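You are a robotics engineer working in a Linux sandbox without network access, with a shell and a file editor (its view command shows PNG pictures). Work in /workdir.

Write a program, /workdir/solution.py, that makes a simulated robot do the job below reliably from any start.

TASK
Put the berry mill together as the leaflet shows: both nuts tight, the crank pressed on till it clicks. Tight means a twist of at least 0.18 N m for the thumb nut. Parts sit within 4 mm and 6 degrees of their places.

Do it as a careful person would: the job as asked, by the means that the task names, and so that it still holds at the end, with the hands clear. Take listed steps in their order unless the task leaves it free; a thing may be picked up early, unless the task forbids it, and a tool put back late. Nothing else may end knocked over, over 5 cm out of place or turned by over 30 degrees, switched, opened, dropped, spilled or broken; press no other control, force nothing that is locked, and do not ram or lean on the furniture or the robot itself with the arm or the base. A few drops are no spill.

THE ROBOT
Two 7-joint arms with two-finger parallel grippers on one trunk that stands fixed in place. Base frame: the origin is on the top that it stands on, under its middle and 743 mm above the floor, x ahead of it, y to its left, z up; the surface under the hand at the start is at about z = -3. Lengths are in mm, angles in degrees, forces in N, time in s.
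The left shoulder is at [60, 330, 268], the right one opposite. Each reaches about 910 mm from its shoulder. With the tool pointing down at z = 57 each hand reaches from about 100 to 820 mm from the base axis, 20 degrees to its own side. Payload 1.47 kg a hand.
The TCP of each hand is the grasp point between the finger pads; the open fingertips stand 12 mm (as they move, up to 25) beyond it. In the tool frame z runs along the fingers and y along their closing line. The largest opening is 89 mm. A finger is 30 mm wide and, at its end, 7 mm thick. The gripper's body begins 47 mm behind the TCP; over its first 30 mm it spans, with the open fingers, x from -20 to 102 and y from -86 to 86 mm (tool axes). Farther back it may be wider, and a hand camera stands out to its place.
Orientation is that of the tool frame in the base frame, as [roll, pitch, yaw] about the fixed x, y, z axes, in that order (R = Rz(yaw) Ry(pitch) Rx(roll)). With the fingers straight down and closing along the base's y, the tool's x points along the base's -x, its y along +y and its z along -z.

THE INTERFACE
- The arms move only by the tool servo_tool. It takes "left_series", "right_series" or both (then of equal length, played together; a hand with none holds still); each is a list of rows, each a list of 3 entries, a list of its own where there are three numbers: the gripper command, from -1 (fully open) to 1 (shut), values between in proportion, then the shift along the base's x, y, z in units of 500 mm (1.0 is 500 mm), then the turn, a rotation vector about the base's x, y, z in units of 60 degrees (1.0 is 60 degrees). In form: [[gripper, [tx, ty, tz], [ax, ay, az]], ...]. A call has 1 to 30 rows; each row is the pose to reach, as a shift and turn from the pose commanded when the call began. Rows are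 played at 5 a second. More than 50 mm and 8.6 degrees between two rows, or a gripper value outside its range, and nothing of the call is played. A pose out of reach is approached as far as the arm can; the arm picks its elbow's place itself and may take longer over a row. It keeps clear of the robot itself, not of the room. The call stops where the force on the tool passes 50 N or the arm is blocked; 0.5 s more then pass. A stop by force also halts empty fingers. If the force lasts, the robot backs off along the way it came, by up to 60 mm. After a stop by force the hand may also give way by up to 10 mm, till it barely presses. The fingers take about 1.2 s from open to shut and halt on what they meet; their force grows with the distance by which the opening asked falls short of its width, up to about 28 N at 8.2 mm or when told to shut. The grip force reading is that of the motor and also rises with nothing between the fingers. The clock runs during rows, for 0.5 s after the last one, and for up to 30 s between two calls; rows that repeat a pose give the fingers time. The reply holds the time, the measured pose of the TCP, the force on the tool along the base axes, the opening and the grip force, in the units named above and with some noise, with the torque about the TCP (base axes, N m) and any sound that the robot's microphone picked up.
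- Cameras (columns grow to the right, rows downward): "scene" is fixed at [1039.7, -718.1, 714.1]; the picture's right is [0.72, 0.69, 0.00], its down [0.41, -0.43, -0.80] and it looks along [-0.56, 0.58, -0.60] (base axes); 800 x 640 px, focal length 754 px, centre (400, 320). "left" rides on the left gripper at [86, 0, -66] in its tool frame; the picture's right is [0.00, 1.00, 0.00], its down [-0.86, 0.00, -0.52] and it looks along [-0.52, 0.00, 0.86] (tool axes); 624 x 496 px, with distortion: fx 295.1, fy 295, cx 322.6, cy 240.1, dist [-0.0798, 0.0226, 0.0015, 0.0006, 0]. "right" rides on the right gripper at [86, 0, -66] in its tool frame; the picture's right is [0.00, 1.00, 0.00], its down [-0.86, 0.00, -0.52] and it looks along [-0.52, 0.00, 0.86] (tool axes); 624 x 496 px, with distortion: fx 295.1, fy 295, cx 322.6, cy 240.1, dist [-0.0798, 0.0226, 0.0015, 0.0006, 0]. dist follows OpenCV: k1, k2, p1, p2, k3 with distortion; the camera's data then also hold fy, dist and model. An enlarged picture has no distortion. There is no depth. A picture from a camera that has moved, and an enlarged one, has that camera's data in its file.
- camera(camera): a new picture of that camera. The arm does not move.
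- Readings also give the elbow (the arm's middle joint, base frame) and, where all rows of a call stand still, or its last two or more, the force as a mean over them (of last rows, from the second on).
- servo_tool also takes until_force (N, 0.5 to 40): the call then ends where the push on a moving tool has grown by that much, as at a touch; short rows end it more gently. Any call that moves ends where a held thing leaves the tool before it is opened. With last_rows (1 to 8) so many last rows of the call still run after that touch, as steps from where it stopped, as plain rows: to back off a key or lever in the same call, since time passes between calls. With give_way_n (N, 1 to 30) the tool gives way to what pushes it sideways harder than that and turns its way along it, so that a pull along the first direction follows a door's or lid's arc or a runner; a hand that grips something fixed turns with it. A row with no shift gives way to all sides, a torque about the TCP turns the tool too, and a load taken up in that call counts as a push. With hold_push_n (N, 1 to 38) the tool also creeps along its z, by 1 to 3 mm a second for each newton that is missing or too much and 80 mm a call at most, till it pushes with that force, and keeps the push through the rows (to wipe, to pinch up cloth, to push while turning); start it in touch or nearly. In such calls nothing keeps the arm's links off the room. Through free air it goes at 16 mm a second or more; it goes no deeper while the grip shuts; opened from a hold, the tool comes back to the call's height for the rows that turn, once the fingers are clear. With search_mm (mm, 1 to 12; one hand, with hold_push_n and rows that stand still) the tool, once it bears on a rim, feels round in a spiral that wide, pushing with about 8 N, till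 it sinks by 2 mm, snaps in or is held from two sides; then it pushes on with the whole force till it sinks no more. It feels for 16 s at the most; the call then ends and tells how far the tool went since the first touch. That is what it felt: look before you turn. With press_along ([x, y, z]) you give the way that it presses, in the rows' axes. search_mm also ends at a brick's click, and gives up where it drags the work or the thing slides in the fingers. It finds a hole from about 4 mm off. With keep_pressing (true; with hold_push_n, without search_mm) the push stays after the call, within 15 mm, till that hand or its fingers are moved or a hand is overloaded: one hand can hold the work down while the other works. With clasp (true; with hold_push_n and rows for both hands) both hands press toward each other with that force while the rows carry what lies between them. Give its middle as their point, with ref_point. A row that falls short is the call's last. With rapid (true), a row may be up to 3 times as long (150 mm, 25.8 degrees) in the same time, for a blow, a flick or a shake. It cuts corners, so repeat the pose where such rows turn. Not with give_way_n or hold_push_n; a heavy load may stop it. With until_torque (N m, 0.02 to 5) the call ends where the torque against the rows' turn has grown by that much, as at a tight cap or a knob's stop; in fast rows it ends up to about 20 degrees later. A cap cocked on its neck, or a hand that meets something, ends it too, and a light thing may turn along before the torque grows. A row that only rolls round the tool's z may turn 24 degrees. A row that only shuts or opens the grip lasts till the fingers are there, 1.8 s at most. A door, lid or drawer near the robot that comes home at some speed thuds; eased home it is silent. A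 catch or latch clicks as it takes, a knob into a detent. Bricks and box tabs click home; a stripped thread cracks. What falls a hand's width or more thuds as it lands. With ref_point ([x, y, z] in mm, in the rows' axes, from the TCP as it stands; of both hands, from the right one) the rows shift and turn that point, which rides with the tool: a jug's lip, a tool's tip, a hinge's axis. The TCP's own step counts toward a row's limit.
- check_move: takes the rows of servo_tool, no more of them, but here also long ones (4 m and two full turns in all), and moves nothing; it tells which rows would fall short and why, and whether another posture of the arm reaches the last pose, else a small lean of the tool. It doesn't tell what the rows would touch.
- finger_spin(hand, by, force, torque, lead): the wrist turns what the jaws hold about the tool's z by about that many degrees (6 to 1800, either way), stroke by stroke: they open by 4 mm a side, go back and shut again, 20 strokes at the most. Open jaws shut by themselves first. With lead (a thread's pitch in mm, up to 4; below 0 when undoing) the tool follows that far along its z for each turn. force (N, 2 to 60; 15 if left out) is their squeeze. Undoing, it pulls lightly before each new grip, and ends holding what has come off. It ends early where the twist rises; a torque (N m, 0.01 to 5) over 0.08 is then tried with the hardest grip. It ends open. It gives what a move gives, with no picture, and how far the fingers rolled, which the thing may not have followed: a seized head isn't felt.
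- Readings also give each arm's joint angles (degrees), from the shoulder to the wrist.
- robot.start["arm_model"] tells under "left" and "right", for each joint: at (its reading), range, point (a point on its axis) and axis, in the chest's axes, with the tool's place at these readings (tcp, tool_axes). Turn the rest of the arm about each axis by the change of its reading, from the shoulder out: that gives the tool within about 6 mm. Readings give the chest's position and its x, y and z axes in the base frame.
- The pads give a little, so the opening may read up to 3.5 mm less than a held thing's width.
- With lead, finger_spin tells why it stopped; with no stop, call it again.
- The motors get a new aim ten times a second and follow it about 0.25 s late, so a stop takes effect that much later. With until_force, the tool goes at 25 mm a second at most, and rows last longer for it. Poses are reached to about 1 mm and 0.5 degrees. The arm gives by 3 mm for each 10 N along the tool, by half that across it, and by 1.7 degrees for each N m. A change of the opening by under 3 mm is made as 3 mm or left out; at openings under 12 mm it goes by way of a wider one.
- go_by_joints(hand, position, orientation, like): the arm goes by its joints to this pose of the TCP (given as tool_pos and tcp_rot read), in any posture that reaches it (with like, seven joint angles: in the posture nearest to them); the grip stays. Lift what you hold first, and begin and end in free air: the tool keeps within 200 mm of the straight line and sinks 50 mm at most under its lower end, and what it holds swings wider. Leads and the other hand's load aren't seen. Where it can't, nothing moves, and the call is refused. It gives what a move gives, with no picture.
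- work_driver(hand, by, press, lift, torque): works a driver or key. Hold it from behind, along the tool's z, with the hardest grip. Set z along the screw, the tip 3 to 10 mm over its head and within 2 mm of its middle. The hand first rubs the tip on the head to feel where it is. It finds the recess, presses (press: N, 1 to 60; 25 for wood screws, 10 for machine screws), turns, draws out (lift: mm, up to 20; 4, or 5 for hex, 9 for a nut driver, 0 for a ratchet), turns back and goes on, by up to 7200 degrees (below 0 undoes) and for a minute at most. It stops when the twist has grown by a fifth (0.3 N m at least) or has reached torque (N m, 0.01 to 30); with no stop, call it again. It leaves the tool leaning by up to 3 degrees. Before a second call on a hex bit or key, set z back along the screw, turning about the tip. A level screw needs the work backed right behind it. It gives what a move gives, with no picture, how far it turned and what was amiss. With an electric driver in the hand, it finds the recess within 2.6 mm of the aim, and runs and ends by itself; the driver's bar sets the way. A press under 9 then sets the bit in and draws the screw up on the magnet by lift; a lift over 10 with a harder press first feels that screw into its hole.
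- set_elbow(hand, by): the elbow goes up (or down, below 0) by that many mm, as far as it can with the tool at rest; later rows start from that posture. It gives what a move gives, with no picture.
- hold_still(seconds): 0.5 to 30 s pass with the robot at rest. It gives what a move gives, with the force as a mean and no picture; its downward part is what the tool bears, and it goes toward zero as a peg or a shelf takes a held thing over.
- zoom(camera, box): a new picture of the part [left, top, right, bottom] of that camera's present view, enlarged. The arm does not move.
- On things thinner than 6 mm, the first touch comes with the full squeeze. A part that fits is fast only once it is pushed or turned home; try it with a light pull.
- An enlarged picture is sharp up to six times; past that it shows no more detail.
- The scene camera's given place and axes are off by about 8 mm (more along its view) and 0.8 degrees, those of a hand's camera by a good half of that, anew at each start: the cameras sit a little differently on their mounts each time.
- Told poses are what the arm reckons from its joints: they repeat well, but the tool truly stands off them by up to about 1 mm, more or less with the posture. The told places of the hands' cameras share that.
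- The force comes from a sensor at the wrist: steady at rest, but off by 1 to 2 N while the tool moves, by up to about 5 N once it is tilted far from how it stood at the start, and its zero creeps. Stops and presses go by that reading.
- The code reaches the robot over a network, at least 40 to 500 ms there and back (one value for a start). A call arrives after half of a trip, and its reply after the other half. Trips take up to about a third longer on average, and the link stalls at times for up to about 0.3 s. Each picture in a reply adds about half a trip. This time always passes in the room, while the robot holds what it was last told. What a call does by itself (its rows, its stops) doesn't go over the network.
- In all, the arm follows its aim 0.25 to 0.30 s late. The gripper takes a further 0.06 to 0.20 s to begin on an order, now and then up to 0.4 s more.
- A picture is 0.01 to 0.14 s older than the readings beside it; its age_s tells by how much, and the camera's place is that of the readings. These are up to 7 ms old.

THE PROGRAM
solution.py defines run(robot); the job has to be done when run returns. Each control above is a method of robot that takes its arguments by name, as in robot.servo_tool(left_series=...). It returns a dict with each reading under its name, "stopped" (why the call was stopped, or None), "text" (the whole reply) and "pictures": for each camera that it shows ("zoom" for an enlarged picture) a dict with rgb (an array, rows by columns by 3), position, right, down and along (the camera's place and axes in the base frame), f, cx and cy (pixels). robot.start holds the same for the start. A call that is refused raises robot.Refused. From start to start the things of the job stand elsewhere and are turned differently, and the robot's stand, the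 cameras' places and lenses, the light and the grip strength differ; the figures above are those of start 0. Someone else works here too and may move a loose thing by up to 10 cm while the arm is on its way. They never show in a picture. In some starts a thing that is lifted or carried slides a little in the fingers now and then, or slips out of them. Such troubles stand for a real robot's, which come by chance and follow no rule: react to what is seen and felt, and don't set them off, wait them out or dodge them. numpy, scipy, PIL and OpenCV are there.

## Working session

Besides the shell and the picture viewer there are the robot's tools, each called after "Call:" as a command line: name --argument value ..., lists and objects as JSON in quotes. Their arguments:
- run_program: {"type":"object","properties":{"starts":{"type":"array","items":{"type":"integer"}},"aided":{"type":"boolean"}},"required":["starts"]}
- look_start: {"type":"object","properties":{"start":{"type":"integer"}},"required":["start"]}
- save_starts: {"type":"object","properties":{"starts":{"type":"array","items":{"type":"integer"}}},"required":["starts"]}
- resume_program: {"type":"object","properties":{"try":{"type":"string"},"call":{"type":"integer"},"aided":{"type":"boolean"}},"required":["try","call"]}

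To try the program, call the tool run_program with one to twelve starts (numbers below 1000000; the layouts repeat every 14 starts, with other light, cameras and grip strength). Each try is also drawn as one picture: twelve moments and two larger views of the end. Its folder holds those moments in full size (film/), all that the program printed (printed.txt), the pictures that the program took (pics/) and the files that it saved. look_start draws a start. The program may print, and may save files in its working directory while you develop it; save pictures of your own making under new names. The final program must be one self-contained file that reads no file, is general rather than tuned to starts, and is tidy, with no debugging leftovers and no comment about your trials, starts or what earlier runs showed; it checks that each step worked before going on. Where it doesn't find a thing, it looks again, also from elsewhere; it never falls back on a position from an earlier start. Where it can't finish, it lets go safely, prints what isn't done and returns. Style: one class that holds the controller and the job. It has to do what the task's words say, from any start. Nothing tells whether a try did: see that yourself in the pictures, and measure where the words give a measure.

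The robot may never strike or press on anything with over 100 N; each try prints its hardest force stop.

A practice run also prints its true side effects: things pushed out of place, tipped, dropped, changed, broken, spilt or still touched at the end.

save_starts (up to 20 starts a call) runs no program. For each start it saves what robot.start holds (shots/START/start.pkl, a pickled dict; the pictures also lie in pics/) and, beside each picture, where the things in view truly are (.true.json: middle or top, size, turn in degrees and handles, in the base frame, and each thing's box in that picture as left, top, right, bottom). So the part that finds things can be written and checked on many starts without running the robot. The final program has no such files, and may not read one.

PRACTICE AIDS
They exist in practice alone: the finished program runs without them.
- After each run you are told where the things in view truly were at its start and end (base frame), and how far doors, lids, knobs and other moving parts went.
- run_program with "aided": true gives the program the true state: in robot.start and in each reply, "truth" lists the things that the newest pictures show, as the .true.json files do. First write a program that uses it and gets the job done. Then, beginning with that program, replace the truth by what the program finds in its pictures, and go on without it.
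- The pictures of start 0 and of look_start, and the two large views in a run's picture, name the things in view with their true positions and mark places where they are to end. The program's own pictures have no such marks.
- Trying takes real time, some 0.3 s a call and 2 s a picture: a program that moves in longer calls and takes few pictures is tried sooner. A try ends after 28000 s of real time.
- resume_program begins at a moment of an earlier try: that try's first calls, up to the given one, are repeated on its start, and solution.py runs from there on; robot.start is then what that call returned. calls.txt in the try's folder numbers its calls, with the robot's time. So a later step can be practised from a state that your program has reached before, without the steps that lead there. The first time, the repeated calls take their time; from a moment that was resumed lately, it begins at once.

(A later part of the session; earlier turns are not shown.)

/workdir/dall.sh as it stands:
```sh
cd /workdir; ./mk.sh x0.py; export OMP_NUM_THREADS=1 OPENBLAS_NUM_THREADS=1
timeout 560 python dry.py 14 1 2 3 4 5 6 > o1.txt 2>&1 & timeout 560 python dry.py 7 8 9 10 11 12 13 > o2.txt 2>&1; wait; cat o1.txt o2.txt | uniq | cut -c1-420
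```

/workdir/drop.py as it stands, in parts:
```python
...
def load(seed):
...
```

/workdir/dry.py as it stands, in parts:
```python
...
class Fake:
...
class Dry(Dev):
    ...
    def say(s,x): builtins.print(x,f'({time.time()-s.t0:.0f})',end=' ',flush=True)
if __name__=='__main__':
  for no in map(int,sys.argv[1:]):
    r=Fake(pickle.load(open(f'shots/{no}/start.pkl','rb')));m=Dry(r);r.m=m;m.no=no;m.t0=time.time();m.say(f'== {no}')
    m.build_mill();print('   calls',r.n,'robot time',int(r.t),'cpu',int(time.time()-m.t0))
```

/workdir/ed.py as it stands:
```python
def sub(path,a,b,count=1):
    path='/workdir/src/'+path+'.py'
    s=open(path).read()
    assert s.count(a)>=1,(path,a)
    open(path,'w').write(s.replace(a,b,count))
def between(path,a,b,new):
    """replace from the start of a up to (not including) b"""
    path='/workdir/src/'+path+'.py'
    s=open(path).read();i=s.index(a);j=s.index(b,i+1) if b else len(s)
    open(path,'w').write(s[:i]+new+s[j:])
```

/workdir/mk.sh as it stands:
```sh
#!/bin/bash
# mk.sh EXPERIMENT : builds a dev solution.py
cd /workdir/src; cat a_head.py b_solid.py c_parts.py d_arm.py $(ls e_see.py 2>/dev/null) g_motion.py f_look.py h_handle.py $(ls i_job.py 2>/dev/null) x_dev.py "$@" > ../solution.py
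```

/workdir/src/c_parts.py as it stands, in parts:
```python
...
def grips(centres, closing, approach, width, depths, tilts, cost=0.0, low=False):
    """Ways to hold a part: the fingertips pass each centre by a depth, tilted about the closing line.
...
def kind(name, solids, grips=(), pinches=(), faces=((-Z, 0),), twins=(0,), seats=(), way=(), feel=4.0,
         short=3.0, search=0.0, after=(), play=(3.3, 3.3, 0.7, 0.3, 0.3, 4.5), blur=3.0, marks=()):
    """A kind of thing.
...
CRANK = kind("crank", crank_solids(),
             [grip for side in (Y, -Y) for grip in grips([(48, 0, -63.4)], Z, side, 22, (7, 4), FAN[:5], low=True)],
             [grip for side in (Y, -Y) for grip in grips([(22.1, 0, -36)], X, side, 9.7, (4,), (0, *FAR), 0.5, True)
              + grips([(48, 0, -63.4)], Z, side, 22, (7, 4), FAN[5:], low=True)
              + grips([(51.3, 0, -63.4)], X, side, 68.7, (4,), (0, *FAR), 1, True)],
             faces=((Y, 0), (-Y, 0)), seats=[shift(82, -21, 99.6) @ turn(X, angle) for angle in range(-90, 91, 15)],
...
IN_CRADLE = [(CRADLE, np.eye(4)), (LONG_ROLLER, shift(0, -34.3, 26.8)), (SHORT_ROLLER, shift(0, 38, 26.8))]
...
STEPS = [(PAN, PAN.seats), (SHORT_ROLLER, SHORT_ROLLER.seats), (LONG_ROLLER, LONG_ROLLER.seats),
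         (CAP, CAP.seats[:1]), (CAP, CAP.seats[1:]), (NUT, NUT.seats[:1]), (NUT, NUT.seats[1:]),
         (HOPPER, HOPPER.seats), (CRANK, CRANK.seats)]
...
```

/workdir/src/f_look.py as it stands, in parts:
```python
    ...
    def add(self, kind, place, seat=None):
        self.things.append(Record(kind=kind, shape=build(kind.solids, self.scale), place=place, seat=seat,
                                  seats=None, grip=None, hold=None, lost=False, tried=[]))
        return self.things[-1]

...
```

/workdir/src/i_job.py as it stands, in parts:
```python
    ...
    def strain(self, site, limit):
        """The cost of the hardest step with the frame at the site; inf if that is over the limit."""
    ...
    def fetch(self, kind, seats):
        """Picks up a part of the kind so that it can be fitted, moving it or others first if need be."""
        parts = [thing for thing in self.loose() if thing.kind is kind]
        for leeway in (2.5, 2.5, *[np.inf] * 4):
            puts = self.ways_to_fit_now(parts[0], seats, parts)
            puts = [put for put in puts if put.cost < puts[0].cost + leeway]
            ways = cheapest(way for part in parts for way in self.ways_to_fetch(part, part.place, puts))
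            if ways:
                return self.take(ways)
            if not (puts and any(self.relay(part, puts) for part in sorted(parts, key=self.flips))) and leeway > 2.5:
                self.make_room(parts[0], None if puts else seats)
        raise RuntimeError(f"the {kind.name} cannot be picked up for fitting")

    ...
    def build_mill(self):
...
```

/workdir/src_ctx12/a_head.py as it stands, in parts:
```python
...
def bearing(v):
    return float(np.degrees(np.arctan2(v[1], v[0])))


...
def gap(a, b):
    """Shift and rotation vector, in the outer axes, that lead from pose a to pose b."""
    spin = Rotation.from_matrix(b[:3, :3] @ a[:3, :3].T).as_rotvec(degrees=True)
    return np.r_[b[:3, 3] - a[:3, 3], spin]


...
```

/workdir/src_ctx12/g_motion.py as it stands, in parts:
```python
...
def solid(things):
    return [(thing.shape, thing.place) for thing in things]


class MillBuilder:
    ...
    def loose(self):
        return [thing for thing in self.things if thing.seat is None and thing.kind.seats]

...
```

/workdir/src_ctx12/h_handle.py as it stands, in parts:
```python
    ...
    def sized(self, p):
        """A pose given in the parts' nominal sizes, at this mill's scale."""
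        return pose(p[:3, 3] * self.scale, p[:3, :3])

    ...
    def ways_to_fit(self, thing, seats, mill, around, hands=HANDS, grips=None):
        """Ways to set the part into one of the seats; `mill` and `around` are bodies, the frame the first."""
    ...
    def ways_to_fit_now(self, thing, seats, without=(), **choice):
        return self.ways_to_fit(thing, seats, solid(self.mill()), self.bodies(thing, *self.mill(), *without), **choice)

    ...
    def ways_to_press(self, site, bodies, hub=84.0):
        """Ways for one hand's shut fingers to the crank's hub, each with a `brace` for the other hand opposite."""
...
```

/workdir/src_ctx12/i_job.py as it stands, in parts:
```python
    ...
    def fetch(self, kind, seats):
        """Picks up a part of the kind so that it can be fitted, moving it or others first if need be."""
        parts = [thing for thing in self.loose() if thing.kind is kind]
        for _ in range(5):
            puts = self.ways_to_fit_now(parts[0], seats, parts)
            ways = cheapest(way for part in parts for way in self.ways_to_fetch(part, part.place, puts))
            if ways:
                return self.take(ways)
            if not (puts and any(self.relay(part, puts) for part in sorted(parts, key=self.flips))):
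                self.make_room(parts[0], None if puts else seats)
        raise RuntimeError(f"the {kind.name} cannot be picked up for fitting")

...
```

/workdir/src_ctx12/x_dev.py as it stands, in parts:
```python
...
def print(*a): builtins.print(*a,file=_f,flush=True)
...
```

```bash
cd /workdir && export OMP_NUM_THREADS=1 OPENBLAS_NUM_THREADS=1 && sed -n 60,95p src/c_parts.py && cat > t101.py <<'E'
import sys
exec(open('dry.py').read().split("if __name__")[0])
class D(Dry):
    def fetch(s,kind,seats):
        if kind is CRANK:
            parts=[t for t in s.loose() if t.kind is kind]
            puts=s.ways_to_fit_now(parts[0],seats,parts)
            print('\ncrank at',parts[0].place.round(2))
            seen=set()
            for p in puts:
                k=(p.hand,CRANK.grips.index(p.grip))
                if k not in seen:
                    seen.add(k);print(k,round(p.cost,1),'seat',round(gap(np.eye(4),p.path.seat)[3]),'tool',p.chain[3][:3,3].round(),'z',p.chain[3][:3,2].round(2),'x',p.chain[3][:3,0].round(2),'gripz',p.grip.rotation[:,2].round(2))
            raise SystemExit
        return Dry.fetch(s,kind,seats)
for no in map(int,sys.argv[1:]):
    r=Fake(pickle.load(open(f'shots/{no}/start.pkl','rb')));m=D(r);r.m=m;m.no=no;m.t0=time.time()
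    m.build_mill()
E
python t101.py 10
```

```text
def crank_solids():
    return CRANK_ARM + [rod(0, (0, -63.4), 10.8, 27.3, 85.3, WOOD)]


def cradle_solids():
    return [box((-50, 50), (-65, 65), (0, 7.8), BROWN)]


def leaflet_solids():
    return [prism([(-96, 0), (-92, 0), (49, 265), (45, 265)], 0, -210, 210, WHITE),
            box((-210, 210), (-92, 96), (0, 2), WHITE)]


def grips(centres, closing, approach, width, depths, tilts, cost=0.0, low=False):
    """Ways to hold a part: the fingertips pass each centre by a depth, tilted about the closing line.
    A low part is held by the pads' lower corners, which keeps tilted fingers off the table."""
    closing, approach = unit(np.array(closing, float)), unit(np.array(approach, float))
    found = []
    for centre, depth, tilt, side in itertools.product(centres, depths, tilts, (1, -1)):
        along = turn(closing, tilt)[:3, :3] @ approach
        tips = np.array(centre) + depth * along - 12 * low * (approach - (approach @ along) * along)
        found.append(Record(rotation=np.c_[np.cross(side * closing, along), side * closing, along], width=width,
                            tips=tips, cost=cost + (depths[0] - depth) / 8))
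    return found


def kind(name, solids, grips=(), pinches=(), faces=((-Z, 0),), twins=(0,), seats=(), way=(), feel=4.0,
         short=3.0, search=0.0, after=(), play=(3.3, 3.3, 0.7, 0.3, 0.3, 4.5), blur=3.0, marks=()):
    """A kind of thing.

    grips, pinches: ways to hold it for fitting, and further ways that serve to move it or turn it over.
    faces: the sides that it can lie on, each with the number of flips that it needs before fitting.
    twins: turns about its z that leave it the same.
    seats, way: its places in the frame, and the offsets by which it comes there.
    feel, short: how far past the way's end the hand feels for the seat, and how far short of it that may be met.
    search: the push with which the hand gropes for the seat.
pan:r3.1 (3) shor:r2.5 (4) long:l2.3 (8) LAY[ 253 -128] (8) long:l0.9 (10) cap:l0.5 (12) cap:l2.0 (12) nut:l0.3 (13) nut:l0.2 (15) nut:l1.4 (15) nut:l1.2 (16) hopp:l0.2 (19) 
crank at [[-9.6000e-01 -0.0000e+00  2.9000e-01  4.4843e+02]
 [ 2.9000e-01 -0.0000e+00  9.6000e-01 -2.0053e+02]
 [ 0.0000e+00  1.0000e+00  0.0000e+00  7.0000e+00]
 [ 0.0000e+00  0.0000e+00  0.0000e+00  1.0000e+00]]
('left', 14) 1.6 seat -45 tool [190. 204.  63.] z [-0.73  0.06 -0.68] x [ 0.09 -0.98 -0.18] gripz [0.26 0.97 0.  ]
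('left', 4) 1.6 seat -45 tool [188. 204.  61.] z [-0.73  0.06 -0.68] x [ 0.09 -0.98 -0.18] gripz [0.26 0.97 0.  ]
('left', 10) 1.7 seat -45 tool [190. 207.  63.] z [-0.68 -0.19 -0.71] x [ 0.28 -0.96  0.  ] gripz [0. 1. 0.]
('left', 0) 1.7 seat -45 tool [188. 206.  61.] z [-0.68 -0.19 -0.71] x [ 0.28 -0.96  0.  ] gripz [0. 1. 0.]
('left', 11) 1.7 seat -45 tool [190. 207.  63.] z [-0.68 -0.19 -0.71] x [-0.28  0.96  0.  ] gripz [0. 1. 0.]
('left', 1) 1.8 seat -45 tool [188. 206.  61.] z [-0.68 -0.19 -0.71] x [-0.28  0.96  0.  ] gripz [0. 1. 0.]
('left', 15) 1.8 seat -45 tool [190. 204.  63.] z [-0.73  0.06 -0.68] x [-0.09  0.98  0.18] gripz [0.26 0.97 0.  ]
('left', 5) 1.8 seat -45 tool [188. 204.  61.] z [-0.73  0.06 -0.68] x [-0.09  0.98  0.18] gripz [0.26 0.97 0.  ]
('left', 18) 1.9 seat -45 tool [191. 201.  63.] z [-0.73  0.31 -0.61] x [-0.1  -0.93 -0.35] gripz [0.5  0.87 0.  ]
('left', 8) 1.9 seat -45 tool [189. 201.  61.] z [-0.73  0.31 -0.61] x [-0.1  -0.93 -0.35] gripz [0.5  0.87 0.  ]
('right', 15) 2.0 seat -30 tool [182. 201.  49.] z [-0.88  0.02 -0.48] x [-0.05  0.99  0.13] gripz [0.26 0.97 0.  ]
('right', 5) 2.0 seat -30 tool [180. 202.  48.] z [-0.88  0.02 -0.48] x [-0.05  0.99  0.13] gripz [0.26 0.97 0.  ]
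('left', 9) 2.0 seat -45 tool [189. 201.  61.] z [-0.73  0.31 -0.61] x [0.1  0.93 0.35] gripz [0.5  0.87 0.  ]
('left', 19) 2.0 seat -45 tool [191. 201.  63.] z [-0.73  0.31 -0.61] x [0.1  0.93 0.35] gripz [0.5  0.87 0.  ]
('right', 19) 2.0 seat -45 tool [191. 201.  63.] z [-0.73  0.31 -0.61] x [0.1  0.93 0.35] gripz [0.5  0.87 0.  ]
('right', 9) 2.0 seat -45 tool [189. 201.  61.] z [-0.73  0.31 -0.61] x [0.1  0.93 0.35] gripz [0.5  0.87 0.  ]
('left', 13) 2.2 seat -45 tool [189. 210.  63.] z [-0.59 -0.44 -0.68] x [-0.44  0.88 -0.18] gripz [-0.26  0.97  0.  ]
('left', 12) 2.2 seat -45 tool [189. 210.  63.] z [-0.59 -0.44 -0.68] x [ 0.44 -0.88  0.18] gripz [-0.26  0.97  0.  ]
('left', 3) 2.2 seat -45 tool [187. 208.  61.] z [-0.59 -0.44 -0.68] x [-0.44  0.88 -0.18] gripz [-0.26  0.97  0.  ]
('left', 2) 2.2 seat -45 tool [187. 208.  61.] z [-0.59 -0.44 -0.68] x [ 0.44 -0.88  0.18] gripz [-0.26  0.97  0.  ]
('right', 18) 2.3 seat -45 tool [191. 201.  63.] z [-0.73  0.31 -0.61] x [-0.1  -0.93 -0.35] gripz [0.5  0.87 0.  ]
('right', 14) 2.3 seat -30 tool [182. 201.  49.] z [-0.88  0.02 -0.48] x [ 0.05 -0.99 -0.13] gripz [0.26 0.97 0.  ]
('right', 4) 2.3 seat -30 tool [180. 202.  48.] z [-0.88  0.02 -0.48] x [ 0.05 -0.99 -0.13] gripz [0.26 0.97 0.  ]
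('right', 8) 2.3 seat -45 tool [189. 201.  61.] z [-0.73  0.31 -0.61] x [-0.1  -0.93 -0.35] gripz [0.5  0.87 0.  ]
('left', 16) 2.6 seat -30 tool [179. 210.  49.] z [-0.58 -0.69 -0.43] x [ 0.65 -0.71  0.25] gripz [-0.5   0.87  0.  ]
('left', 6) 2.7 seat -30 tool [178. 208.  48.] z [-0.58 -0.69 -0.43] x [ 0.65 -0.71  0.25] gripz [-0.5   0.87  0.  ]
('left', 17) 3.2 seat -30 tool [179. 210.  49.] z [-0.58 -0.69 -0.43] x [-0.65  0.71 -0.25] gripz [-0.5   0.87  0.  ]
('left', 7) 3.4 seat -30 tool [178. 208.  48.] z [-0.58 -0.69 -0.43] x [-0.65  0.71 -0.25] gripz [-0.5   0.87  0.  ]
('left', 21) 6.4 seat 30 tool [ 90. 178.  48.] z [ 0.83  0.24 -0.5 ] x [ 0.28 -0.96  0.  ] gripz [ 0. -1.  0.]
('left', 31) 6.5 seat 30 tool [ 88. 178.  49.] z [ 0.83  0.24 -0.5 ] x [ 0.28 -0.96  0.  ] gripz [ 0. -1.  0.]
('left', 35) 8.0 seat 30 tool [ 87. 180.  49.] z [ 0.88 -0.02 -0.48] x [ 0.05 -0.99  0.13] gripz [-0.26 -0.97  0.  ]
('left', 25) 8.1 seat 30 tool [ 89. 180.  48.] z [ 0.88 -0.02 -0.48] x [ 0.05 -0.99  0.13] gripz [-0.26 -0.97  0.  ]
Not done: fitting the crank.
```

```bash
cd /workdir && export OMP_NUM_THREADS=1 OPENBLAS_NUM_THREADS=1 && python - <<'E'
from ed import *
sub('i_job','''        for leeway in (2.5, 2.5, *[np.inf] * 4):
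            puts = self.ways_to_fit_now(parts[0], seats, parts)
            puts = [put for put in puts if put.cost < puts[0].cost + leeway]
''','''        for _ in range(5):
            puts = self.ways_to_fit_now(parts[0], seats, parts)
''')
sub('i_job',''' and leeway > 2.5:''',''':''')
E
./mk.sh x0.py
cat > t101.py <<'E'
import sys
exec(open('dry.py').read().split("if __name__")[0])
class D(Dry):
    def say(s,x): pass
    def stand_clear(s): pass
    def fetch(s,kind,seats):
        if kind is CRANK:
            parts=[t for t in s.loose() if t.kind is kind]
            puts=s.ways_to_fit_now(parts[0],seats,parts)
            o=[]
            for side in (1,-1):
                c=[p.cost for p in puts if p.grip.rotation[1,2]*side>0]
                o.append(f'{side}: {c[0]:.1f}/{len(c)}' if c else f'{side}: none')
            print(s.no,s.frame.place[:2,3].round(),round(bearing(s.frame.place[:3,0])),'lies for side',-round(parts[0].place[2,1]),o,flush=True)
            raise KeyError
        return Dry.fetch(s,kind,seats)
for no in map(int,sys.argv[1:]):
    r=Fake(pickle.load(open(f'shots/{no}/start.pkl','rb')));m=D(r);r.m=m;m.no=no;m.t0=time.time()
    try: m.build_mill()
    except KeyError: pass
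E
(python t101.py 14 1 2 3 4 5 6 & python t101.py 7 8 9 10 11 12 13; wait) | grep -v "Not done" | sort -n
```

```text
Traceback (most recent call last):
  File "/workdir/t101.py", line 19, in <module>
    try: m.build_mill()
         ~~~~~~~~~~~~^^
  File "<string>", line 2365, in build_mill
  File "<string>", line 2343, in persist
  File "<string>", line 2286, in fit
  File "<string>", line 2251, in put_in
  File "/workdir/t101.py", line 14, in fetch
    print(s.no,s.frame.place[:2,3].round(),round(bearing(s.frame.place[:3,0])),'lies for side',-round(parts[0].place[2,1]),o,flush=True)
    ~~~~~^^^^^^^^^^^^^^^^^^^^^^^^^^^^^^^^^^^^^^^^^^^^^^^^^^^^^^^^^^^^^^^^^^^^^^^^^^^^^^^^^^^^^^^^^^^^^^^^^^^^^^^^^^^^^^^^^^^^^^^^^^^^^^^
TypeError: print() got an unexpected keyword argument 'flush'
Traceback (most recent call last):
  File "/workdir/t101.py", line 19, in <module>
    try: m.build_mill()
         ~~~~~~~~~~~~^^
  File "<string>", line 2365, in build_mill
  File "<string>", line 2343, in persist
  File "<string>", line 2286, in fit
  File "<string>", line 2251, in put_in
  File "/workdir/t101.py", line 14, in fetch
    print(s.no,s.frame.place[:2,3].round(),round(bearing(s.frame.place[:3,0])),'lies for side',-round(parts[0].place[2,1]),o,flush=True)
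    ~~~~~^^^^^^^^^^^^^^^^^^^^^^^^^^^^^^^^^^^^^^^^^^^^^^^^^^^^^^^^^^^^^^^^^^^^^^^^^^^^^^^^^^^^^^^^^^^^^^^^^^^^^^^^^^^^^^^^^^^^^^^^^^^^^^^
TypeError: print() got an unexpected keyword argument 'flush'
```

```bash
cd /workdir && export OMP_NUM_THREADS=1 OPENBLAS_NUM_THREADS=1 && sed -i 's/            print(s.no/            builtins.print(s.no/' t101.py && (python t101.py 14 1 2 3 4 5 6 & python t101.py 7 8 9 10 11 12 13; wait) | grep -v "Not done" | sort -n
```

```text
1 [342. 314.] -153 lies for side -1 ['1: none', '-1: 1.5/88']
2 [482. -92.] 94 lies for side -1 ['1: 1.6/50', '-1: 1.4/108']
3 [427.  18.] 30 lies for side -1 ['1: 1.5/10', '-1: 1.4/66']
4 [ 390. -177.] 30 lies for side -1 ['1: 1.4/59', '-1: 1.4/30']
5 [581.  33.] -165 lies for side -1 ['1: 1.4/115', '-1: 1.6/90']
6 [319. 249.] 177 lies for side -1 ['1: 4.0/13', '-1: 2.3/46']
7 [354. 114.] 46 lies for side -1 ['1: 1.4/73', '-1: 1.5/49']
8 [ 491. -247.] 8 lies for side -1 ['1: 1.4/54', '-1: 1.4/45']
9 [ 307. -116.] -108 lies for side -1 ['1: 2.8/4', '-1: 1.6/48']
10 [149.  70.] 106 lies for side -1 ['1: 1.6/68', '-1: 6.4/6']
11 [522. -68.] 170 lies for side -1 ['1: 1.4/108', '-1: 1.6/92']
12 [ 455. -199.] -85 lies for side -1 ['1: 1.6/49', '-1: 1.5/41']
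13 [ 502. -193.] 142 lies for side -1 ['1: 1.5/134', '-1: 1.6/58']
14 [406.  66.] -68 lies for side -1 ['1: 1.4/138', '-1: 1.4/56']
```

```bash
cd /workdir && python - <<'E'
from ed import *
between('i_job','''    def strain(self''','''    def sweep_of''','''    def strain(self, site, limit):
        """The cost of the hardest step with the frame at the site, whichever of its good sides a part is taken from;
        inf if that is over the limit."""
        around = self.room + solid(thing for thing in self.things if thing.kind in dict(IN_CRADLE))
        parts = [next(thing for thing in self.things if thing.kind is kind) for kind, _ in STEPS]
        mill = [(self.frame.shape, site)] + [
            (part.shape, site @ self.sized(seats[len(seats) // 2])) for part, (_, seats) in zip(parts, STEPS)]
        hardest = 0.0
        for step in (0, *range(len(STEPS), 0, -1)):
            if step == len(STEPS):
                choices = [self.ways_to_press(site, mill + around)]
            else:
                ways = self.ways_to_fit(parts[step], STEPS[step][1], mill[:step + 1], around)
                choices = [[way for way in ways if way.grip.rotation[:, 2] @ down > 0]
                           for down, flips in parts[step].kind.faces if not flips]
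            hardest = max(hardest, *(choice[0].cost if choice else np.inf for choice in choices))
            if hardest > limit:
                return np.inf
        return hardest

''')
E
bash dall.sh | grep -v calls
```

```text
== 14 (0) pan:r1.1 (4) shor:r0.5 (6) long:l1.4 (6) cap:l0.5 (7) cap:r0.8 (8) nut:r0.3 (9) nut:l0.5 (10) nut:l5.5 (12) LAY[220  90] (12) nut:r0.6 (13) nut:r0.2 (14) hopp:r3.4 (15) cran:l2.1 (17) The mill is put together.
== 1 (0) SITE [244. 314.],-94->[444. 214.],-94 (23) cap:r0.0 (29) LAY[355   0] (29) nut:r0.1 (37) LAY[310 135] (37) fram:l0.3 (38) fram:l0.0 (38) pan:l2.0 (45) LAY[181  34] (46) pan:r4.1 (46) shor:l0.7 (56) long:l0.6 (58) cap:l0.4 (60) cap:l4.4 (61) nut:l0.3 (63) nut:l0.2 (63) nut:l0.5 (64) nut:l0.8 (66) hopp:l0.1 (68) cran:l2.4 (70) The mill is put together.
== 2 (0) pan:r1.4 (3) shor:r0.7 (5) long:l1.0 (5) cap:r0.8 (7) cap:r1.1 (7) nut:r0.3 (9) nut:r0.2 (10) nut:r0.2 (11) nut:r0.1 (12) hopp:r0.1 (14) cran:r2.0 (16) The mill is put together.
== 3 (0) SITE [427.  68.],50->[427.  18.],30 (33) fram:l0.0 (34) pan:r1.9 (38) shor:l0.7 (41) long:l0.6 (41) cap:l0.4 (44) cap:l1.1 (46) nut:l0.3 (47) nut:l0.2 (48) nut:l0.3 (49) nut:l0.2 (50) hopp:r1.4 (52) cran:r2.3 (53) The mill is put together.
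== 4 (0) pan:r0.7 (4) shor:r0.3 (5) long:l1.7 (5) cap:l0.3 (8) cap:l0.5 (10) nut:l0.3 (11) nut:l0.2 (13) nut:r1.3 (15) nut:r0.2 (17) hopp:r0.1 (18) cran:r2.0 (19) The mill is put together.
== 5 (0) SITE [481.  83.],-165->[581.  33.],-165 (33) fram:l0.0 (34) pan:r0.8 (39) LAY[ 681 -186] (39) pan:l0.9 (39) shor:l0.3 (43) long:l0.5 (43) cap:l0.4 (46) cap:r0.8 (47) nut:l0.6 (48) nut:l0.2 (49) nut:r0.6 (49) nut:r0.2 (51) hopp:l2.7 (51) cran:l1.9 (53) The mill is put together.
== 6 (0) pan:l3.1 (3) shor:l0.5 (4) long:l0.8 (4) cap:l0.6 (6) cap:l2.9 (7) nut:l0.4 (9) nut:l0.2 (10) nut:l2.3 (11) nut:l0.8 (12) hopp:l0.2 (14) cran:l2.9 (14) The mill is put together.
== 7 (0) SITE [404.  14.],46->[354. 114.],46 (19) pan:r0.6 (22) LAY[ 297 -315] (22) cap:r0.1 (31) LAY[265 225] (31) fram:l0.0 (33) pan:r2.6 (37) shor:l0.6 (38) long:l0.5 (38) cap:r0.7 (41) cap:l1.5 (42) nut:l0.3 (43) nut:l0.1 (44) nut:l0.3 (45) nut:l0.2 (46) hopp:l0.4 (49) cran:l2.6 (51) The mill is put together.
== 8 (0) pan:r1.0 (2) shor:r0.3 (4) long:r0.8 (4) cap:r0.5 (6) cap:r0.5 (7) nut:r0.3 (7) nut:r0.1 (8) nut:r1.3 (9) nut:r0.1 (9) hopp:r2.1 (10) cran:r2.4 (12) LAY[475 -40] (12) cran:r1.7 (13) The mill is put together.
== 9 (0) SITE [157. -66.],-108->[ 307. -116.],-128 (50) pan:l0.6 (55) LAY[569 141] (55) nut:l0.1 (63) LAY[ 445 -135] (63) fram:l0.0 (64) pan:l1.6 (68) shor:l0.6 (73) long:l1.1 (73) cap:l0.4 (75) cap:l0.5 (77) nut:l0.3 (78) nut:l0.2 (79) nut:l0.6 (80) nut:l1.1 (81) hopp:r0.6 (83) cran:r3.6 (85) The mill is put together.
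== 10 (0) SITE [149.  70.],106->[299.  20.],86 (31) fram:r0.1 (32) hopp:r0.0 (40) LAY[ 625 -270] (40) pan:r3.1 (40) shor:r1.8 (43) long:l3.9 (44) LAY[431 405] (44) long:l0.7 (44) cap:l0.4 (46) cap:l0.5 (47) nut:l0.3 (48) nut:l0.1 (49) nut:l0.4 (49) nut:l0.2 (50) hopp:r0.4 (52) cran:r2.5 (54) The mill is put together.
== 11 (0) pan:r1.9 (3) shor:r0.4 (5) long:r0.8 (6) cap:r0.4 (8) cap:r0.9 (9) nut:r0.3 (10) nut:r0.2 (12) nut:l0.6 (13) nut:l0.2 (14) hopp:r1.1 (15) cran:r3.0 (17) LAY[754   4] (17) cran:r3.2 (18) The mill is put together.
== 12 (0) SITE [ 355. -199.],-85->[ 455. -199.],-85 (32) fram:r0.0 (32) pan:r3.4 (36) shor:r0.4 (38) long:l1.5 (40) cap:l0.4 (42) cap:l6.2 (44) nut:l0.3 (51) nut:l0.2 (52) nut:r0.5 (53) nut:r0.1 (53) hopp:r0.0 (55) cran:r1.9 (56) The mill is put together.
== 13 (0) pan:r0.8 (3) shor:r0.3 (5) long:r0.6 (7) cap:r0.4 (8) cap:r1.8 (9) nut:r0.3 (10) nut:r0.2 (11) nut:r0.2 (12) nut:r0.1 (13) hopp:r4.6 (13) cran:r1.8 (16) LAY[539  24] (16) cran:r2.0 (18) The mill is put together.
```

```bash
cd /workdir && ./mk.sh x_log.py && python -c "
for s in (3034,3062,3053,3067,3061,3076): print(s,s%14)"
```

```text
3034 10
3062 10
3053 1
3067 1
3061 9
3076 10
```

Call:
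run_program --starts '[3034,3062,3053,3067,3061,3076]' --aided true

```text
start 3034: the program ran to its end; ended at 1215 s after 492 calls; force stops 1, the hardest at 50 N; side effects: none; picture: runs/056_start3034/film.png
truly, at the start (base frame, mm): mill frame middle [149.0, 70.0, 62.0], turned 106.0 degrees; juice pan middle [369.0, -387.0, 13.0], turned -92.0 degrees; long-shafted roller middle [198.0, 307.0, 21.0], turned -163.0 degrees; short-shafted roller middle [258.0, 341.0, 21.0], turned -163.0 degrees; bearing cap middle [379.0, 247.0, 9.0], turned -2.0 degrees; bearing cap middle [448.0, 198.0, 9.0], turned -134.0 degrees; wooden hopper middle [474.0, 23.0, 38.0], turned -51.0 degrees; thumb nut middle [524.0, 258.0, 4.0], turned -58.0 degrees; thumb nut middle [379.0, 579.0, 4.0], turned 138.0 degrees; crank middle [402.0, -217.0, 7.0], turned -107.0 degrees; roller cradle middle [224.0, 330.0, 6.0], turned -73.0 degrees; leaflet middle [682.0, 114.0, 124.0], turned -83.0 degrees
truly, at the end (base frame, mm): mill frame middle [279.0, 19.0, 62.0], turned 89.0 degrees; juice pan middle [296.0, 20.0, 27.0], turned 89.0 degrees; short-shafted roller middle [260.0, 20.0, 89.0], turned 179.0 degrees; bearing cap middle [281.0, 77.0, 108.0], turned 89.0 degrees; bearing cap middle [278.0, -37.0, 108.0], turned -91.0 degrees; wooden hopper middle [280.0, 19.0, 131.0], turned -91.0 degrees; thumb nut middle [280.0, 77.0, 128.0], turned -89.0 degrees; thumb nut middle [278.0, -38.0, 128.0], turned 29.0 degrees; crank middle [300.0, 135.0, 59.0], turned -125.0 degrees; roller cradle middle [224.0, 330.0, 6.0], turned -73.0 degrees

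start 3062: the program ran to its end; ended at 1357 s after 511 calls; force stops 0; side effects: none; picture: runs/056_start3062/film.png
truly, at the start (base frame, mm): mill frame middle [149.0, 70.0, 62.0], turned 106.0 degrees; juice pan middle [369.0, -387.0, 13.0], turned -92.0 degrees; long-shafted roller middle [198.0, 307.0, 21.0], turned -163.0 degrees; short-shafted roller middle [258.0, 341.0, 21.0], turned -163.0 degrees; bearing cap middle [379.0, 247.0, 9.0], turned -2.0 degrees; bearing cap middle [448.0, 198.0, 9.0], turned -134.0 degrees; wooden hopper middle [474.0, 23.0, 38.0], turned -51.0 degrees; thumb nut middle [524.0, 258.0, 4.0], turned -58.0 degrees; thumb nut middle [379.0, 579.0, 4.0], turned 138.0 degrees; crank middle [402.0, -217.0, 7.0], turned -107.0 degrees; leaflet middle [682.0, 114.0, 124.0], turned -83.0 degrees; roller cradle middle [224.0, 330.0, 6.0], turned -73.0 degrees
truly, at the end (base frame, mm): mill frame middle [279.0, 17.0, 62.0], turned 89.0 degrees; juice pan middle [296.0, 16.0, 27.0], turned 89.0 degrees; long-shafted roller middle [299.0, 28.0, 89.0], turned -1.0 degrees; short-shafted roller middle [261.0, 17.0, 89.0], turned 179.0 degrees; bearing cap middle [281.0, 73.0, 108.0], turned 89.0 degrees; bearing cap middle [279.0, -41.0, 108.0], turned -91.0 degrees; wooden hopper middle [280.0, 16.0, 131.0], turned -91.0 degrees; thumb nut middle [281.0, 74.0, 128.0], turned -115.0 degrees; thumb nut middle [278.0, -41.0, 128.0], turned 34.0 degrees; crank middle [301.0, 132.0, 59.0], turned -150.0 degrees; roller cradle middle [225.0, 331.0, 6.0], turned -73.0 degrees

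start 3053: the program ran to its end; ended at 1950 s after 960 calls; force stops 0; side effects: none; picture: runs/056_start3053/film.png
truly, at the start (base frame, mm): mill frame middle [244.0, 314.0, 67.0], turned -94.0 degrees; juice pan middle [155.0, 69.0, 16.0], turned -151.0 degrees; long-shafted roller middle [356.0, 517.0, 25.0], turned -163.0 degrees; short-shafted roller middle [417.0, 551.0, 25.0], turned -163.0 degrees; bearing cap middle [401.0, 161.0, 13.0], turned 166.0 degrees; bearing cap middle [106.0, 477.0, 13.0], turned 139.0 degrees; wooden hopper middle [286.0, -164.0, 42.0], turned 142.0 degrees; thumb nut middle [515.0, 546.0, 7.0], turned -178.0 degrees; thumb nut middle [399.0, 259.0, 7.0], turned 128.0 degrees; crank middle [546.0, 13.0, 10.0], turned -108.0 degrees; leaflet middle [636.0, 297.0, 125.0], turned -89.0 degrees; roller cradle middle [382.0, 540.0, 9.0], turned -73.0 degrees
truly, at the end (base frame, mm): mill frame middle [438.0, 216.0, 67.0], turned -95.0 degrees; juice pan middle [421.0, 219.0, 30.0], turned -95.0 degrees; long-shafted roller middle [417.0, 206.0, 94.0], turned 175.0 degrees; short-shafted roller middle [457.0, 214.0, 94.0], turned -5.0 degrees; bearing cap middle [444.0, 275.0, 114.0], turned -95.0 degrees; bearing cap middle [432.0, 157.0, 114.0], turned 85.0 degrees; wooden hopper middle [437.0, 215.0, 137.0], turned -95.0 degrees; thumb nut middle [443.0, 275.0, 134.0], turned 12.0 degrees; thumb nut middle [433.0, 157.0, 134.0], turned -27.0 degrees; crank middle [407.0, 99.0, 64.0], turned -3.0 degrees; roller cradle middle [382.0, 540.0, 9.0], turned -73.0 degrees

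start 3067: the program ran to its end; ended at 1468 s after 551 calls; force stops 0; side effects: none; picture: runs/056_start3067/film.png
truly, at the start (base frame, mm): mill frame middle [244.0, 314.0, 67.0], turned -94.0 degrees; juice pan middle [155.0, 69.0, 16.0], turned -151.0 degrees; long-shafted roller middle [355.0, 517.0, 25.0], turned -163.0 degrees; short-shafted roller middle [417.0, 551.0, 25.0], turned -163.0 degrees; bearing cap middle [401.0, 161.0, 13.0], turned 166.0 degrees; bearing cap middle [106.0, 477.0, 13.0], turned 139.0 degrees; wooden hopper middle [286.0, -164.0, 42.0], turned 142.0 degrees; thumb nut middle [515.0, 546.0, 7.0], turned -178.0 degrees; thumb nut middle [399.0, 259.0, 7.0], turned 128.0 degrees; crank middle [546.0, 14.0, 10.0], turned -108.0 degrees; leaflet middle [636.0, 297.0, 125.0], turned -89.0 degrees; roller cradle middle [382.0, 540.0, 9.0], turned -73.0 degrees
truly, at the end (base frame, mm): mill frame middle [434.0, 218.0, 67.0], turned -94.0 degrees; juice pan middle [416.0, 219.0, 30.0], turned -95.0 degrees; long-shafted roller middle [413.0, 207.0, 94.0], turned 175.0 degrees; short-shafted roller middle [455.0, 216.0, 94.0], turned -5.0 degrees; bearing cap middle [439.0, 276.0, 114.0], turned -96.0 degrees; bearing cap middle [431.0, 159.0, 114.0], turned 86.0 degrees; wooden hopper middle [435.0, 217.0, 137.0], turned -94.0 degrees; thumb nut middle [439.0, 277.0, 134.0], turned 18.0 degrees; thumb nut middle [430.0, 159.0, 134.0], turned -16.0 degrees; crank middle [405.0, 101.0, 64.0], turned -3.0 degrees; roller cradle middle [384.0, 541.0, 9.0], turned -73.0 degrees

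start 3061: the program ran to its end; ended at 1199 s after 506 calls; force stops 0; side effects: none; picture: runs/056_start3061/film.png
truly, at the start (base frame, mm): mill frame middle [157.0, -66.0, 65.0], turned -108.0 degrees; juice pan middle [372.0, -201.0, 15.0], turned 122.0 degrees; long-shafted roller middle [189.0, 137.0, 24.0], turned -164.0 degrees; short-shafted roller middle [251.0, 169.0, 24.0], turned -164.0 degrees; bearing cap middle [337.0, 155.0, 11.0], turned -19.0 degrees; bearing cap middle [429.0, 63.0, 11.0], turned -158.0 degrees; wooden hopper middle [189.0, -540.0, 41.0], turned 178.0 degrees; thumb nut middle [489.0, -35.0, 6.0], turned 18.0 degrees; thumb nut middle [270.0, -113.0, 6.0], turned 98.0 degrees; crank middle [256.0, -379.0, 9.0], turned -74.0 degrees; leaflet middle [620.0, -234.0, 131.0], turned -107.0 degrees
truly, at the end (base frame, mm): mill frame middle [290.0, -99.0, 65.0], turned -131.0 degrees; juice pan middle [277.0, -88.0, 29.0], turned -131.0 degrees; bearing cap middle [252.0, -143.0, 112.0], turned 49.0 degrees; bearing cap middle [330.0, -55.0, 112.0], turned -131.0 degrees; wooden hopper middle [290.0, -99.0, 136.0], turned -131.0 degrees; thumb nut middle [252.0, -143.0, 133.0], turned -40.0 degrees; crank middle [197.0, -175.0, 63.0], turned 139.0 degrees

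start 3076: the program ran to its end; ended at 1323 s after 496 calls; force stops 0; side effects: none; picture: runs/056_start3076/film.png
truly, at the start (base frame, mm): mill frame middle [149.0, 70.0, 62.0], turned 106.0 degrees; juice pan middle [369.0, -387.0, 13.0], turned -92.0 degrees; long-shafted roller middle [198.0, 307.0, 21.0], turned -163.0 degrees; short-shafted roller middle [258.0, 341.0, 21.0], turned -163.0 degrees; bearing cap middle [379.0, 247.0, 9.0], turned -2.0 degrees; bearing cap middle [448.0, 198.0, 9.0], turned -134.0 degrees; wooden hopper middle [474.0, 23.0, 38.0], turned -51.0 degrees; thumb nut middle [524.0, 258.0, 4.0], turned -58.0 degrees; thumb nut middle [379.0, 579.0, 4.0], turned 138.0 degrees; crank middle [402.0, -217.0, 7.0], turned -107.0 degrees; leaflet middle [682.0, 114.0, 124.0], turned -83.0 degrees; roller cradle middle [224.0, 330.0, 6.0], turned -73.0 degrees
truly, at the end (base frame, mm): mill frame middle [281.0, 17.0, 62.0], turned 88.0 degrees; juice pan middle [297.0, 17.0, 27.0], turned 88.0 degrees; long-shafted roller middle [301.0, 29.0, 89.0], turned -2.0 degrees; short-shafted roller middle [262.0, 18.0, 89.0], turned 178.0 degrees; bearing cap middle [282.0, 74.0, 108.0], turned 89.0 degrees; bearing cap middle [279.0, -41.0, 108.0], turned -92.0 degrees; wooden hopper middle [282.0, 18.0, 131.0], turned -91.0 degrees; thumb nut middle [283.0, 74.0, 128.0], turned -117.0 degrees; thumb nut middle [279.0, -40.0, 128.0], turned 3.0 degrees; crank middle [303.0, 132.0, 59.0], turned 179.0 degrees; roller cradle middle [226.0, 331.0, 6.0], turned -73.0 degrees
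```

```bash
cd /workdir && for s in 3034 3062 3053 3067 3061 3076; do echo "== $s"; grep -h -E "Trouble|Giving|Not done|put together" runs/056_start$s/dev.txt | cut -c1-140 | uniq -c; done; cat sh.sh; grep -n -i "50 N\|force on the tool" runs/056_start3034/dev.txt | head; grep -n -i "50 N\|passed" runs/056_start3034/calls.txt | head -5
```

```text
== 3034
      1 The mill is put together.
== 3062
      1 Trouble: the long roller has slipped out of the fingers.
      1 The mill is put together.
== 3053
      1 Trouble: the pan does not go into its seat.
      1 Trouble: the cap has slipped out of the fingers.
      2 Trouble: the cap has been moved.
      1 Trouble: no hand finds a free way to the work.
      2 Trouble: the cap has slipped out of the fingers.
      1 Trouble: the hopper has been moved.
      1 The mill is put together.
== 3067
      1 The mill is put together.
== 3061
      1 Trouble: the nut is not where it was.
      1 The mill is put together.
== 3076
      1 The mill is put together.
#!/bin/bash
# sh.sh RUN_startS PATTERN NTH BEFORE AFTER : short log excerpt
f=runs/$1/dev.txt; n=$(grep -n "$2" $f | sed -n "${3}p" | cut -d: -f1)
sed -n "$((n-$4)),$((n+$5))p" $f | sed -E "s/ q \[[^]]*\]//; s/sup \[[^]]*\] //; s/\{'until_f': ([0-9.]+)\}/uf\1/; s/stopped in row [0-9]+ \([a-z ]+\): //; s/, /,/g" | cut -c1-${6:-130}
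31: . 53 servo {'until_f': 4} STOP r [202.8, 25.4, 134.0] F [0.3, -0.3, 0.9] w 5.9 q [66, -8, 2, 143, 1, 46, 7]  ['stopped in row 13 (right hand): the force on the tool passed its limit at 50 N (the readings are from after the stop)']
```

```bash
cd /workdir && sed -n 14,40p runs/056_start3034/dev.txt | cut -c1-200; grep -n "def survey" -A75 src/f_look.py
```

```text
 . 24 go_by   l [61.1, 70.6, 286.7] F [-0.4, 0.0, 0.2] w 88.7 q [87, -46, 2, 145, 1, 80, 7]  
 . 27 go_by   l [297.6, 168.2, 409.7] F [-0.9, -0.1, 0.0] w 88.7 q [59, -44, -18, 124, -6, 90, -38]  
 . 30 go_by   l [211.5, 81.5, 220.6] F [-0.1, 0.0, 0.3] w 88.7 q [55, -34, 1, 149, 4, 67, 62]  
 . 33 go_by   l [323.9, 354.7, 245.8] F [-0.9, -0.1, 0.0] w 88.7 q [-8, -42, 1, 149, 2, 74, 31]  
 . 34 go_by   l [140.4, 551.0, 267.1] F [-0.1, 0.1, 0.5] w 88.7 q [-68, -50, -1, 150, -1, 80, 1]  
 . 35 go_by   r [383.2, -295.1, 259.7] F [-0.3, 0.0, -0.3] w 88.7 q [5, -30, -1, 139, 3, 70, -44]  
 . 36 go_by   r [127.6, 80.4, 219.6] F [-0.1, -0.4, -0.2] w 88.7 q [76, -10, 2, 130, 8, 60, -90]  
 . 39 go_by   r [289.9, 27.8, 256.6] F [-0.1, -0.2, -0.2] w 88.7 q [64, -8, -10, 121, 5, 69, -110]  
 . 40 go_by   r [332.7, 89.3, 331.8] F [-0.2, -0.1, -0.1] w 88.7 q [60, 5, -4, 94, 2, 82, 2]  
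 . 41 go_by   r [361.9, 131.8, 389.5] F [-0.2, -0.1, -0.3] w 88.7 q [60, 19, -3, 66, 0, 96, 113]  
 . 44 go_by   r [211.2, 81.4, 220.5] F [-0.2, -0.2, -0.3] w 88.7 q [62, -4, 6, 122, 4, 63, 58] DEV6 
 . 47 go_by   r [163.1, 86.2, 231.1] F [-0.1, 0.6, -0.1] w 88.7 q [76, -15, 2, 135, -6, 50, 28]  
calib table -3.9 scale 0.925 err [ 0.1  0.  -0.5] yaw -0.4 tilt 0 [(-3.0, 0.925)]
 . 50 servo   r [163.3, 86.2, 230.8] F [-0.4, 0.6, -0.1] w 0.0 q [76, -15, 2, 135, -5, 50, 28]  
 . 51 go_by   r [202.7, 25.4, 209.1] F [-0.1, 0.5, 0.1] w 0.0 q [66, -15, 1, 136, 1, 59, 7]  
begin right cost 0.0 open 0 z [-0. -0. -1.]
 . 52 servo   r [202.3, 25.1, 163.8] F [-0.3, 0.2, 0.0] w 0.0 q [66, -12, 2, 141, 1, 51, 7]  
 . 53 servo {'until_f': 4} STOP r [202.8, 25.4, 134.0] F [0.3, -0.3, 0.9] w 5.9 q [66, -8, 2, 143, 1, 46, 7]  ['stopped in row 13 (right hand): the force on the tool passed its limit at 50 N (the read
 . 54 servo {'until_f': 4} STOP r [203.0, 25.5, 133.6] F [-0.2, 0.1, 0.2] w 0.0 q [66, -8, 2, 143, 1, 45, 7]  ['stopped in row 2 (right hand): touch']
 . 55 servo   r [202.7, 25.6, 209.0] F [-0.1, 0.0, 0.0] w 0.0 q [65, -15, 3, 136, 1, 59, 7]  
 . 56 servo   r [202.7, 25.7, 208.8] F [0.0, -0.1, -0.1] w 88.7 q [65, -15, 3, 136, 1, 59, 7]  
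calib table -4.0 scale 0.923 err [ 0.  -0.1 -0.7] yaw -0.2 tilt 0 [(-3.0, 0.925)]
 . 57 go_by   r [513.4, 45.1, 274.3] F [0.0, 0.9, -0.2] w 88.7 q [41, 13, 0, 96, -2, 60, 11]  
close #1 hopper [(0.79, 0), (0.19, 2), (0.16, 1), (0.1, 1)] err [ 1.3 -0.2 -0.7] yaw 0.3 tilt 0
 . 59 go_by   r [409.7, -387.2, 233.2] F [-0.2, 1.0, -0.1] w 88.7 q [-10, -32, -1, 148, 2, 52, -12]  
close #2 pan [(0.86, 0), (0.89, 2), (0.19, 1), (0.16, 2)] err [ 0.3 -0.9 -1.1] yaw 0.2 tilt 0
 . 62 go_by   r [513.9, -80.4, 279.9] F [0.3, 0.5, -0.2] w 88.7 q [22, 3, 6, 106, 3, 65, 42]  
323:    def survey(self):
324-        """Finds the room, the frame and the loose parts, and calibrates the cameras on the way."""
325-        self.persist(self.look_around, attempts=2)
326-        self.floor = 150.0
327-        self.frame = self.add(FRAME, np.eye(4), seat=np.eye(4))
328-        self.persist(self.measure_mill, attempts=4)
329-        self.find_room(doubt=8)
330-        missing = [HOPPER, PAN, FULL_CRADLE, CRANK, CAP, CAP, NUT, NUT]
331-        for kind in list(missing):
332-            with contextlib.suppress(*self.mishaps):
333-                self.find_part(kind, thoroughly=False)
334-                missing.remove(kind)
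335-        for kind in missing:
336-            self.persist(self.find_part, kind, attempts=2)
337-        self.views, self.floor = [], self.table + 105
338-
339-    def measure_mill(self):
340-        """Finds the frame and takes from it the mill's scale, the table's height and the cameras' mounts."""
341-        self.frame.lost, self.frame.seat = True, None
342-        try:
343-            guesses = self.guesses(FRAME, FRAME.faces)
344-            if not guesses:
345-                raise RuntimeError("the frame is not to be seen")
346-            self.frame.place, self.frame.lost = guesses[0], False
347-            studies = [view for hand in sorted(HANDS, key=self.parked) for view in self.study_frame(hand)]
348-            self.calibrate(studies)
349-            self.frame.place = self.right_way_round(FRAME, studies, self.frame.place)
350-            self.calibrate(studies, self.feel_post())
351-        except RuntimeError:
352-            self.views = [self.look("scene")]
353-            for hand in HANDS:
354-                self.sweep(hand, OVERVIEWS + FURTHER_OVERVIEWS)
355-            raise
356-        finally:
357-            self.frame.lost, self.frame.seat = False, np.eye(4)
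358-
359-    # --------------------------------------------------- keeping track
360-
361-    def sight(self, hand, thing, spread):
362-        """Puts a thing's place right by a close view, unless it is hidden; breaks off if it is not there."""
363-        view, others = self.look_at(hand, thing.shape, thing.place), self.scenery(thing)
364-        shown = agreement(view, thing.shape, thing.place, others)[1]
365-        fit = track([view], thing.shape, thing.place, others, spread)
366-        if shown > 0.2 and fit.rating < STILL_THERE:
367-            self.miss(thing, "is not where it was")
368-        if shown > 0.2 or shown > 0.08 and fit.rating > SURE:
369-            self.place_at(thing, fit.place)
370-
371-    def check_neighbours(self, hand):
372-        """Breaks off if a loose thing in view has left its place."""
373-        view = self.look(hand)
374-        for thing in self.loose():
375-            if thing is not self.load[hand]:
376-                suits, shown = agreement(view, thing.shape, thing.place, self.scenery(thing))
377-                if shown > 0.8 and suits < 0.25:
378-                    self.miss(thing, "has been moved")
379-
380-    def check_hold(self, hand):
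381-        """Sees how the part lies in the fingers now; breaks off if it is gone."""
382-        thing, tool = self.load[hand], self.tool(hand)
383-        view, others = self.look_at(hand, thing.shape, thing.place), self.scenery(thing)
384-        pads = tool @ shift(z=fingertip(self.width(hand)) - 8)
385-        starts = [pads @ slip @ inverse(pads) @ thing.place for slip in SLIPS]
386-        starts += [moved(thing.place, sag * (tool[2, 1] * tool[:3, 1] - Z)) for sag in (12, 18)]
387-        fits = [refine([view], thing.shape, start, (3, 0.6, 3, 0.7, 4, 0.7), others, WIDE_REACHES[1:], pads)
388-                for start in starts]
389-        place, support = max(fits, key=lambda fit: (
390-            fit[1] + 0.1 * (fit is fits[0]) - sum(apart(fit[0], thing.place)) / 150))
391-        rolled = thing.grip in CRANK.grips and support_of(  # the handle is round, so only the arm shows a roll
392-            [view], build(CRANK_ARM, self.scale), place, others + [(thing.shape, place)]) < 0.5
393-        if rolled or support * suitability([view], thing.shape, place, others) < STILL_THERE:
394-            self.feel_hold(hand)
395-            raise RuntimeError(f"the {thing.kind.name} lies askew in the fingers")
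396-        thing.place, thing.hold = place, inverse(tool) @ place
397-
398-    def note_seated(self, thing):
```

```bash
cd /workdir && grep -n "def feel_post" -A28 src/f_look.py; grep -n "def fingertip" -A5 src/*.py | head -8; grep -n "POST_HEIGHT =" src/*.py; for s in 3062 3076; do grep -m3 "until_f': 4" runs/056_start$s/dev.txt | cut -c1-170; done; grep -l "limit at" runs/0[3-5]*/dev.txt | wc -l;  grep "limit at" runs/0[3-5]*/dev.txt | sed -E "s/ q \[[^]]*\]//" | cut -c1-220
```

```text
184:    def feel_post(self):
185-        """The height of the frame's posts, by a touch with the shut fingers."""
186-        tops = [self.frame.place @ self.sized(shift(x, y, POST_HEIGHT)) for x in (-62, 62) for y in (-43, 43)]
187-        touches = [top @ facing_down(heading) @ shift(z=-fingertip(0)) for top in tops for heading in range(0, 360, 45)]
188-        ways = [way for hand in HANDS for way in self.free_ways(hand, [
189-            Record(chain=np.array([moved(at, 75 * Z), moved(at, 28 * Z)]), opening=0.0, cost=2.0 * self.parked(hand))
190-            for at in touches], self.bodies())]
191-        hand = self.begin(cheapest(ways)).hand
192-        above = self.aim[hand]
193-        self.way_out[hand] = [above]
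194-        self.glide(hand, moved(above, -45 * Z))
195-        touched = self.touch(hand, moved(above, -100 * Z), speed=15, force=4)
196-        height = self.unloaded(hand)[2, 3] - fingertip(0)
197-        self.withdraw(hand)
198-        self.set_grip(hand, WIDEST)
199-        if not touched or abs(height - POST_HEIGHT * self.scale) > 22:
200-            raise RuntimeError("the frame's post was not where it was seen")
201-        return height
202-
203-    # ------------------------------------------------------ finding things
204-
205-    def add(self, kind, place, seat=None):
206-        self.things.append(Record(kind=kind, shape=build(kind.solids, self.scale), place=place, seat=seat,
207-                                  seats=None, grip=None, hold=None, lost=False, tried=[]))
208-        return self.things[-1]
209-
210-    def place_at(self, thing, place):
211-        """Notes a thing's new place; what sits in the frame goes with it."""
212-        thing.place, thing.lost = place, False
src/d_arm.py:44:def fingertip(width):
src/d_arm.py-45-    """How far the fingertips stand beyond the TCP at an opening."""
src/d_arm.py-46-    return np.sqrt(56.0 ** 2 - (width / 2 - 7.5) ** 2) - 30.0
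src/d_arm.py-47-
src/d_arm.py-48-
src/d_arm.py-49-def hand_balls(width):
src/c_parts.py:6:POST_HEIGHT = 121.4
 . 53 servo {'until_f': 4} STOP r [202.8, 26.7, 133.6] F [0.1, 0.2, 0.5] w 0.0 q [65, -8, 3, 143, 1, 46, 7]  ['stopped in row 13 (right hand): touch']
 . 54 servo {'until_f': 4} STOP r [202.8, 26.3, 133.6] F [0.1, 0.2, 0.3] w 0.0 q [65, -8, 3, 143, 1, 46, 7]  ['stopped in row 2 (right hand): touch']
 . 116 servo {'until_f': 4}  r [625.3, -307.8, 92.1] F [0.0, 0.0, -1.6] w 7.2 q [2, 28, 0, 101, 1, 53, 1]  
 . 57 servo {'until_f': 4} STOP r [203.0, 26.1, 133.7] F [-0.2, -0.3, 0.9] w 0.0 q [62, -8, 6, 143, 1, 46, 6]  ['stopped in row 13 (right hand): touch']
 . 58 servo {'until_f': 4} STOP r [203.1, 26.2, 133.7] F [-0.2, 0.1, 0.6] w 0.0 q [62, -8, 6, 143, 1, 46, 6]  ['stopped in row 2 (right hand): touch']
 . 117 servo {'until_f': 4}  r [625.4, -307.9, 89.5] F [0.0, 0.0, -1.4] w 7.2 q [2, 27, 0, 104, 0, 48, 2]  
1
runs/056_start3034/dev.txt: . 53 servo {'until_f': 4} STOP r [202.8, 25.4, 134.0] F [0.3, -0.3, 0.9] w 5.9  ['stopped in row 13 (right hand): the force on the tool passed its limit at 50 N (the readings are from after th
```

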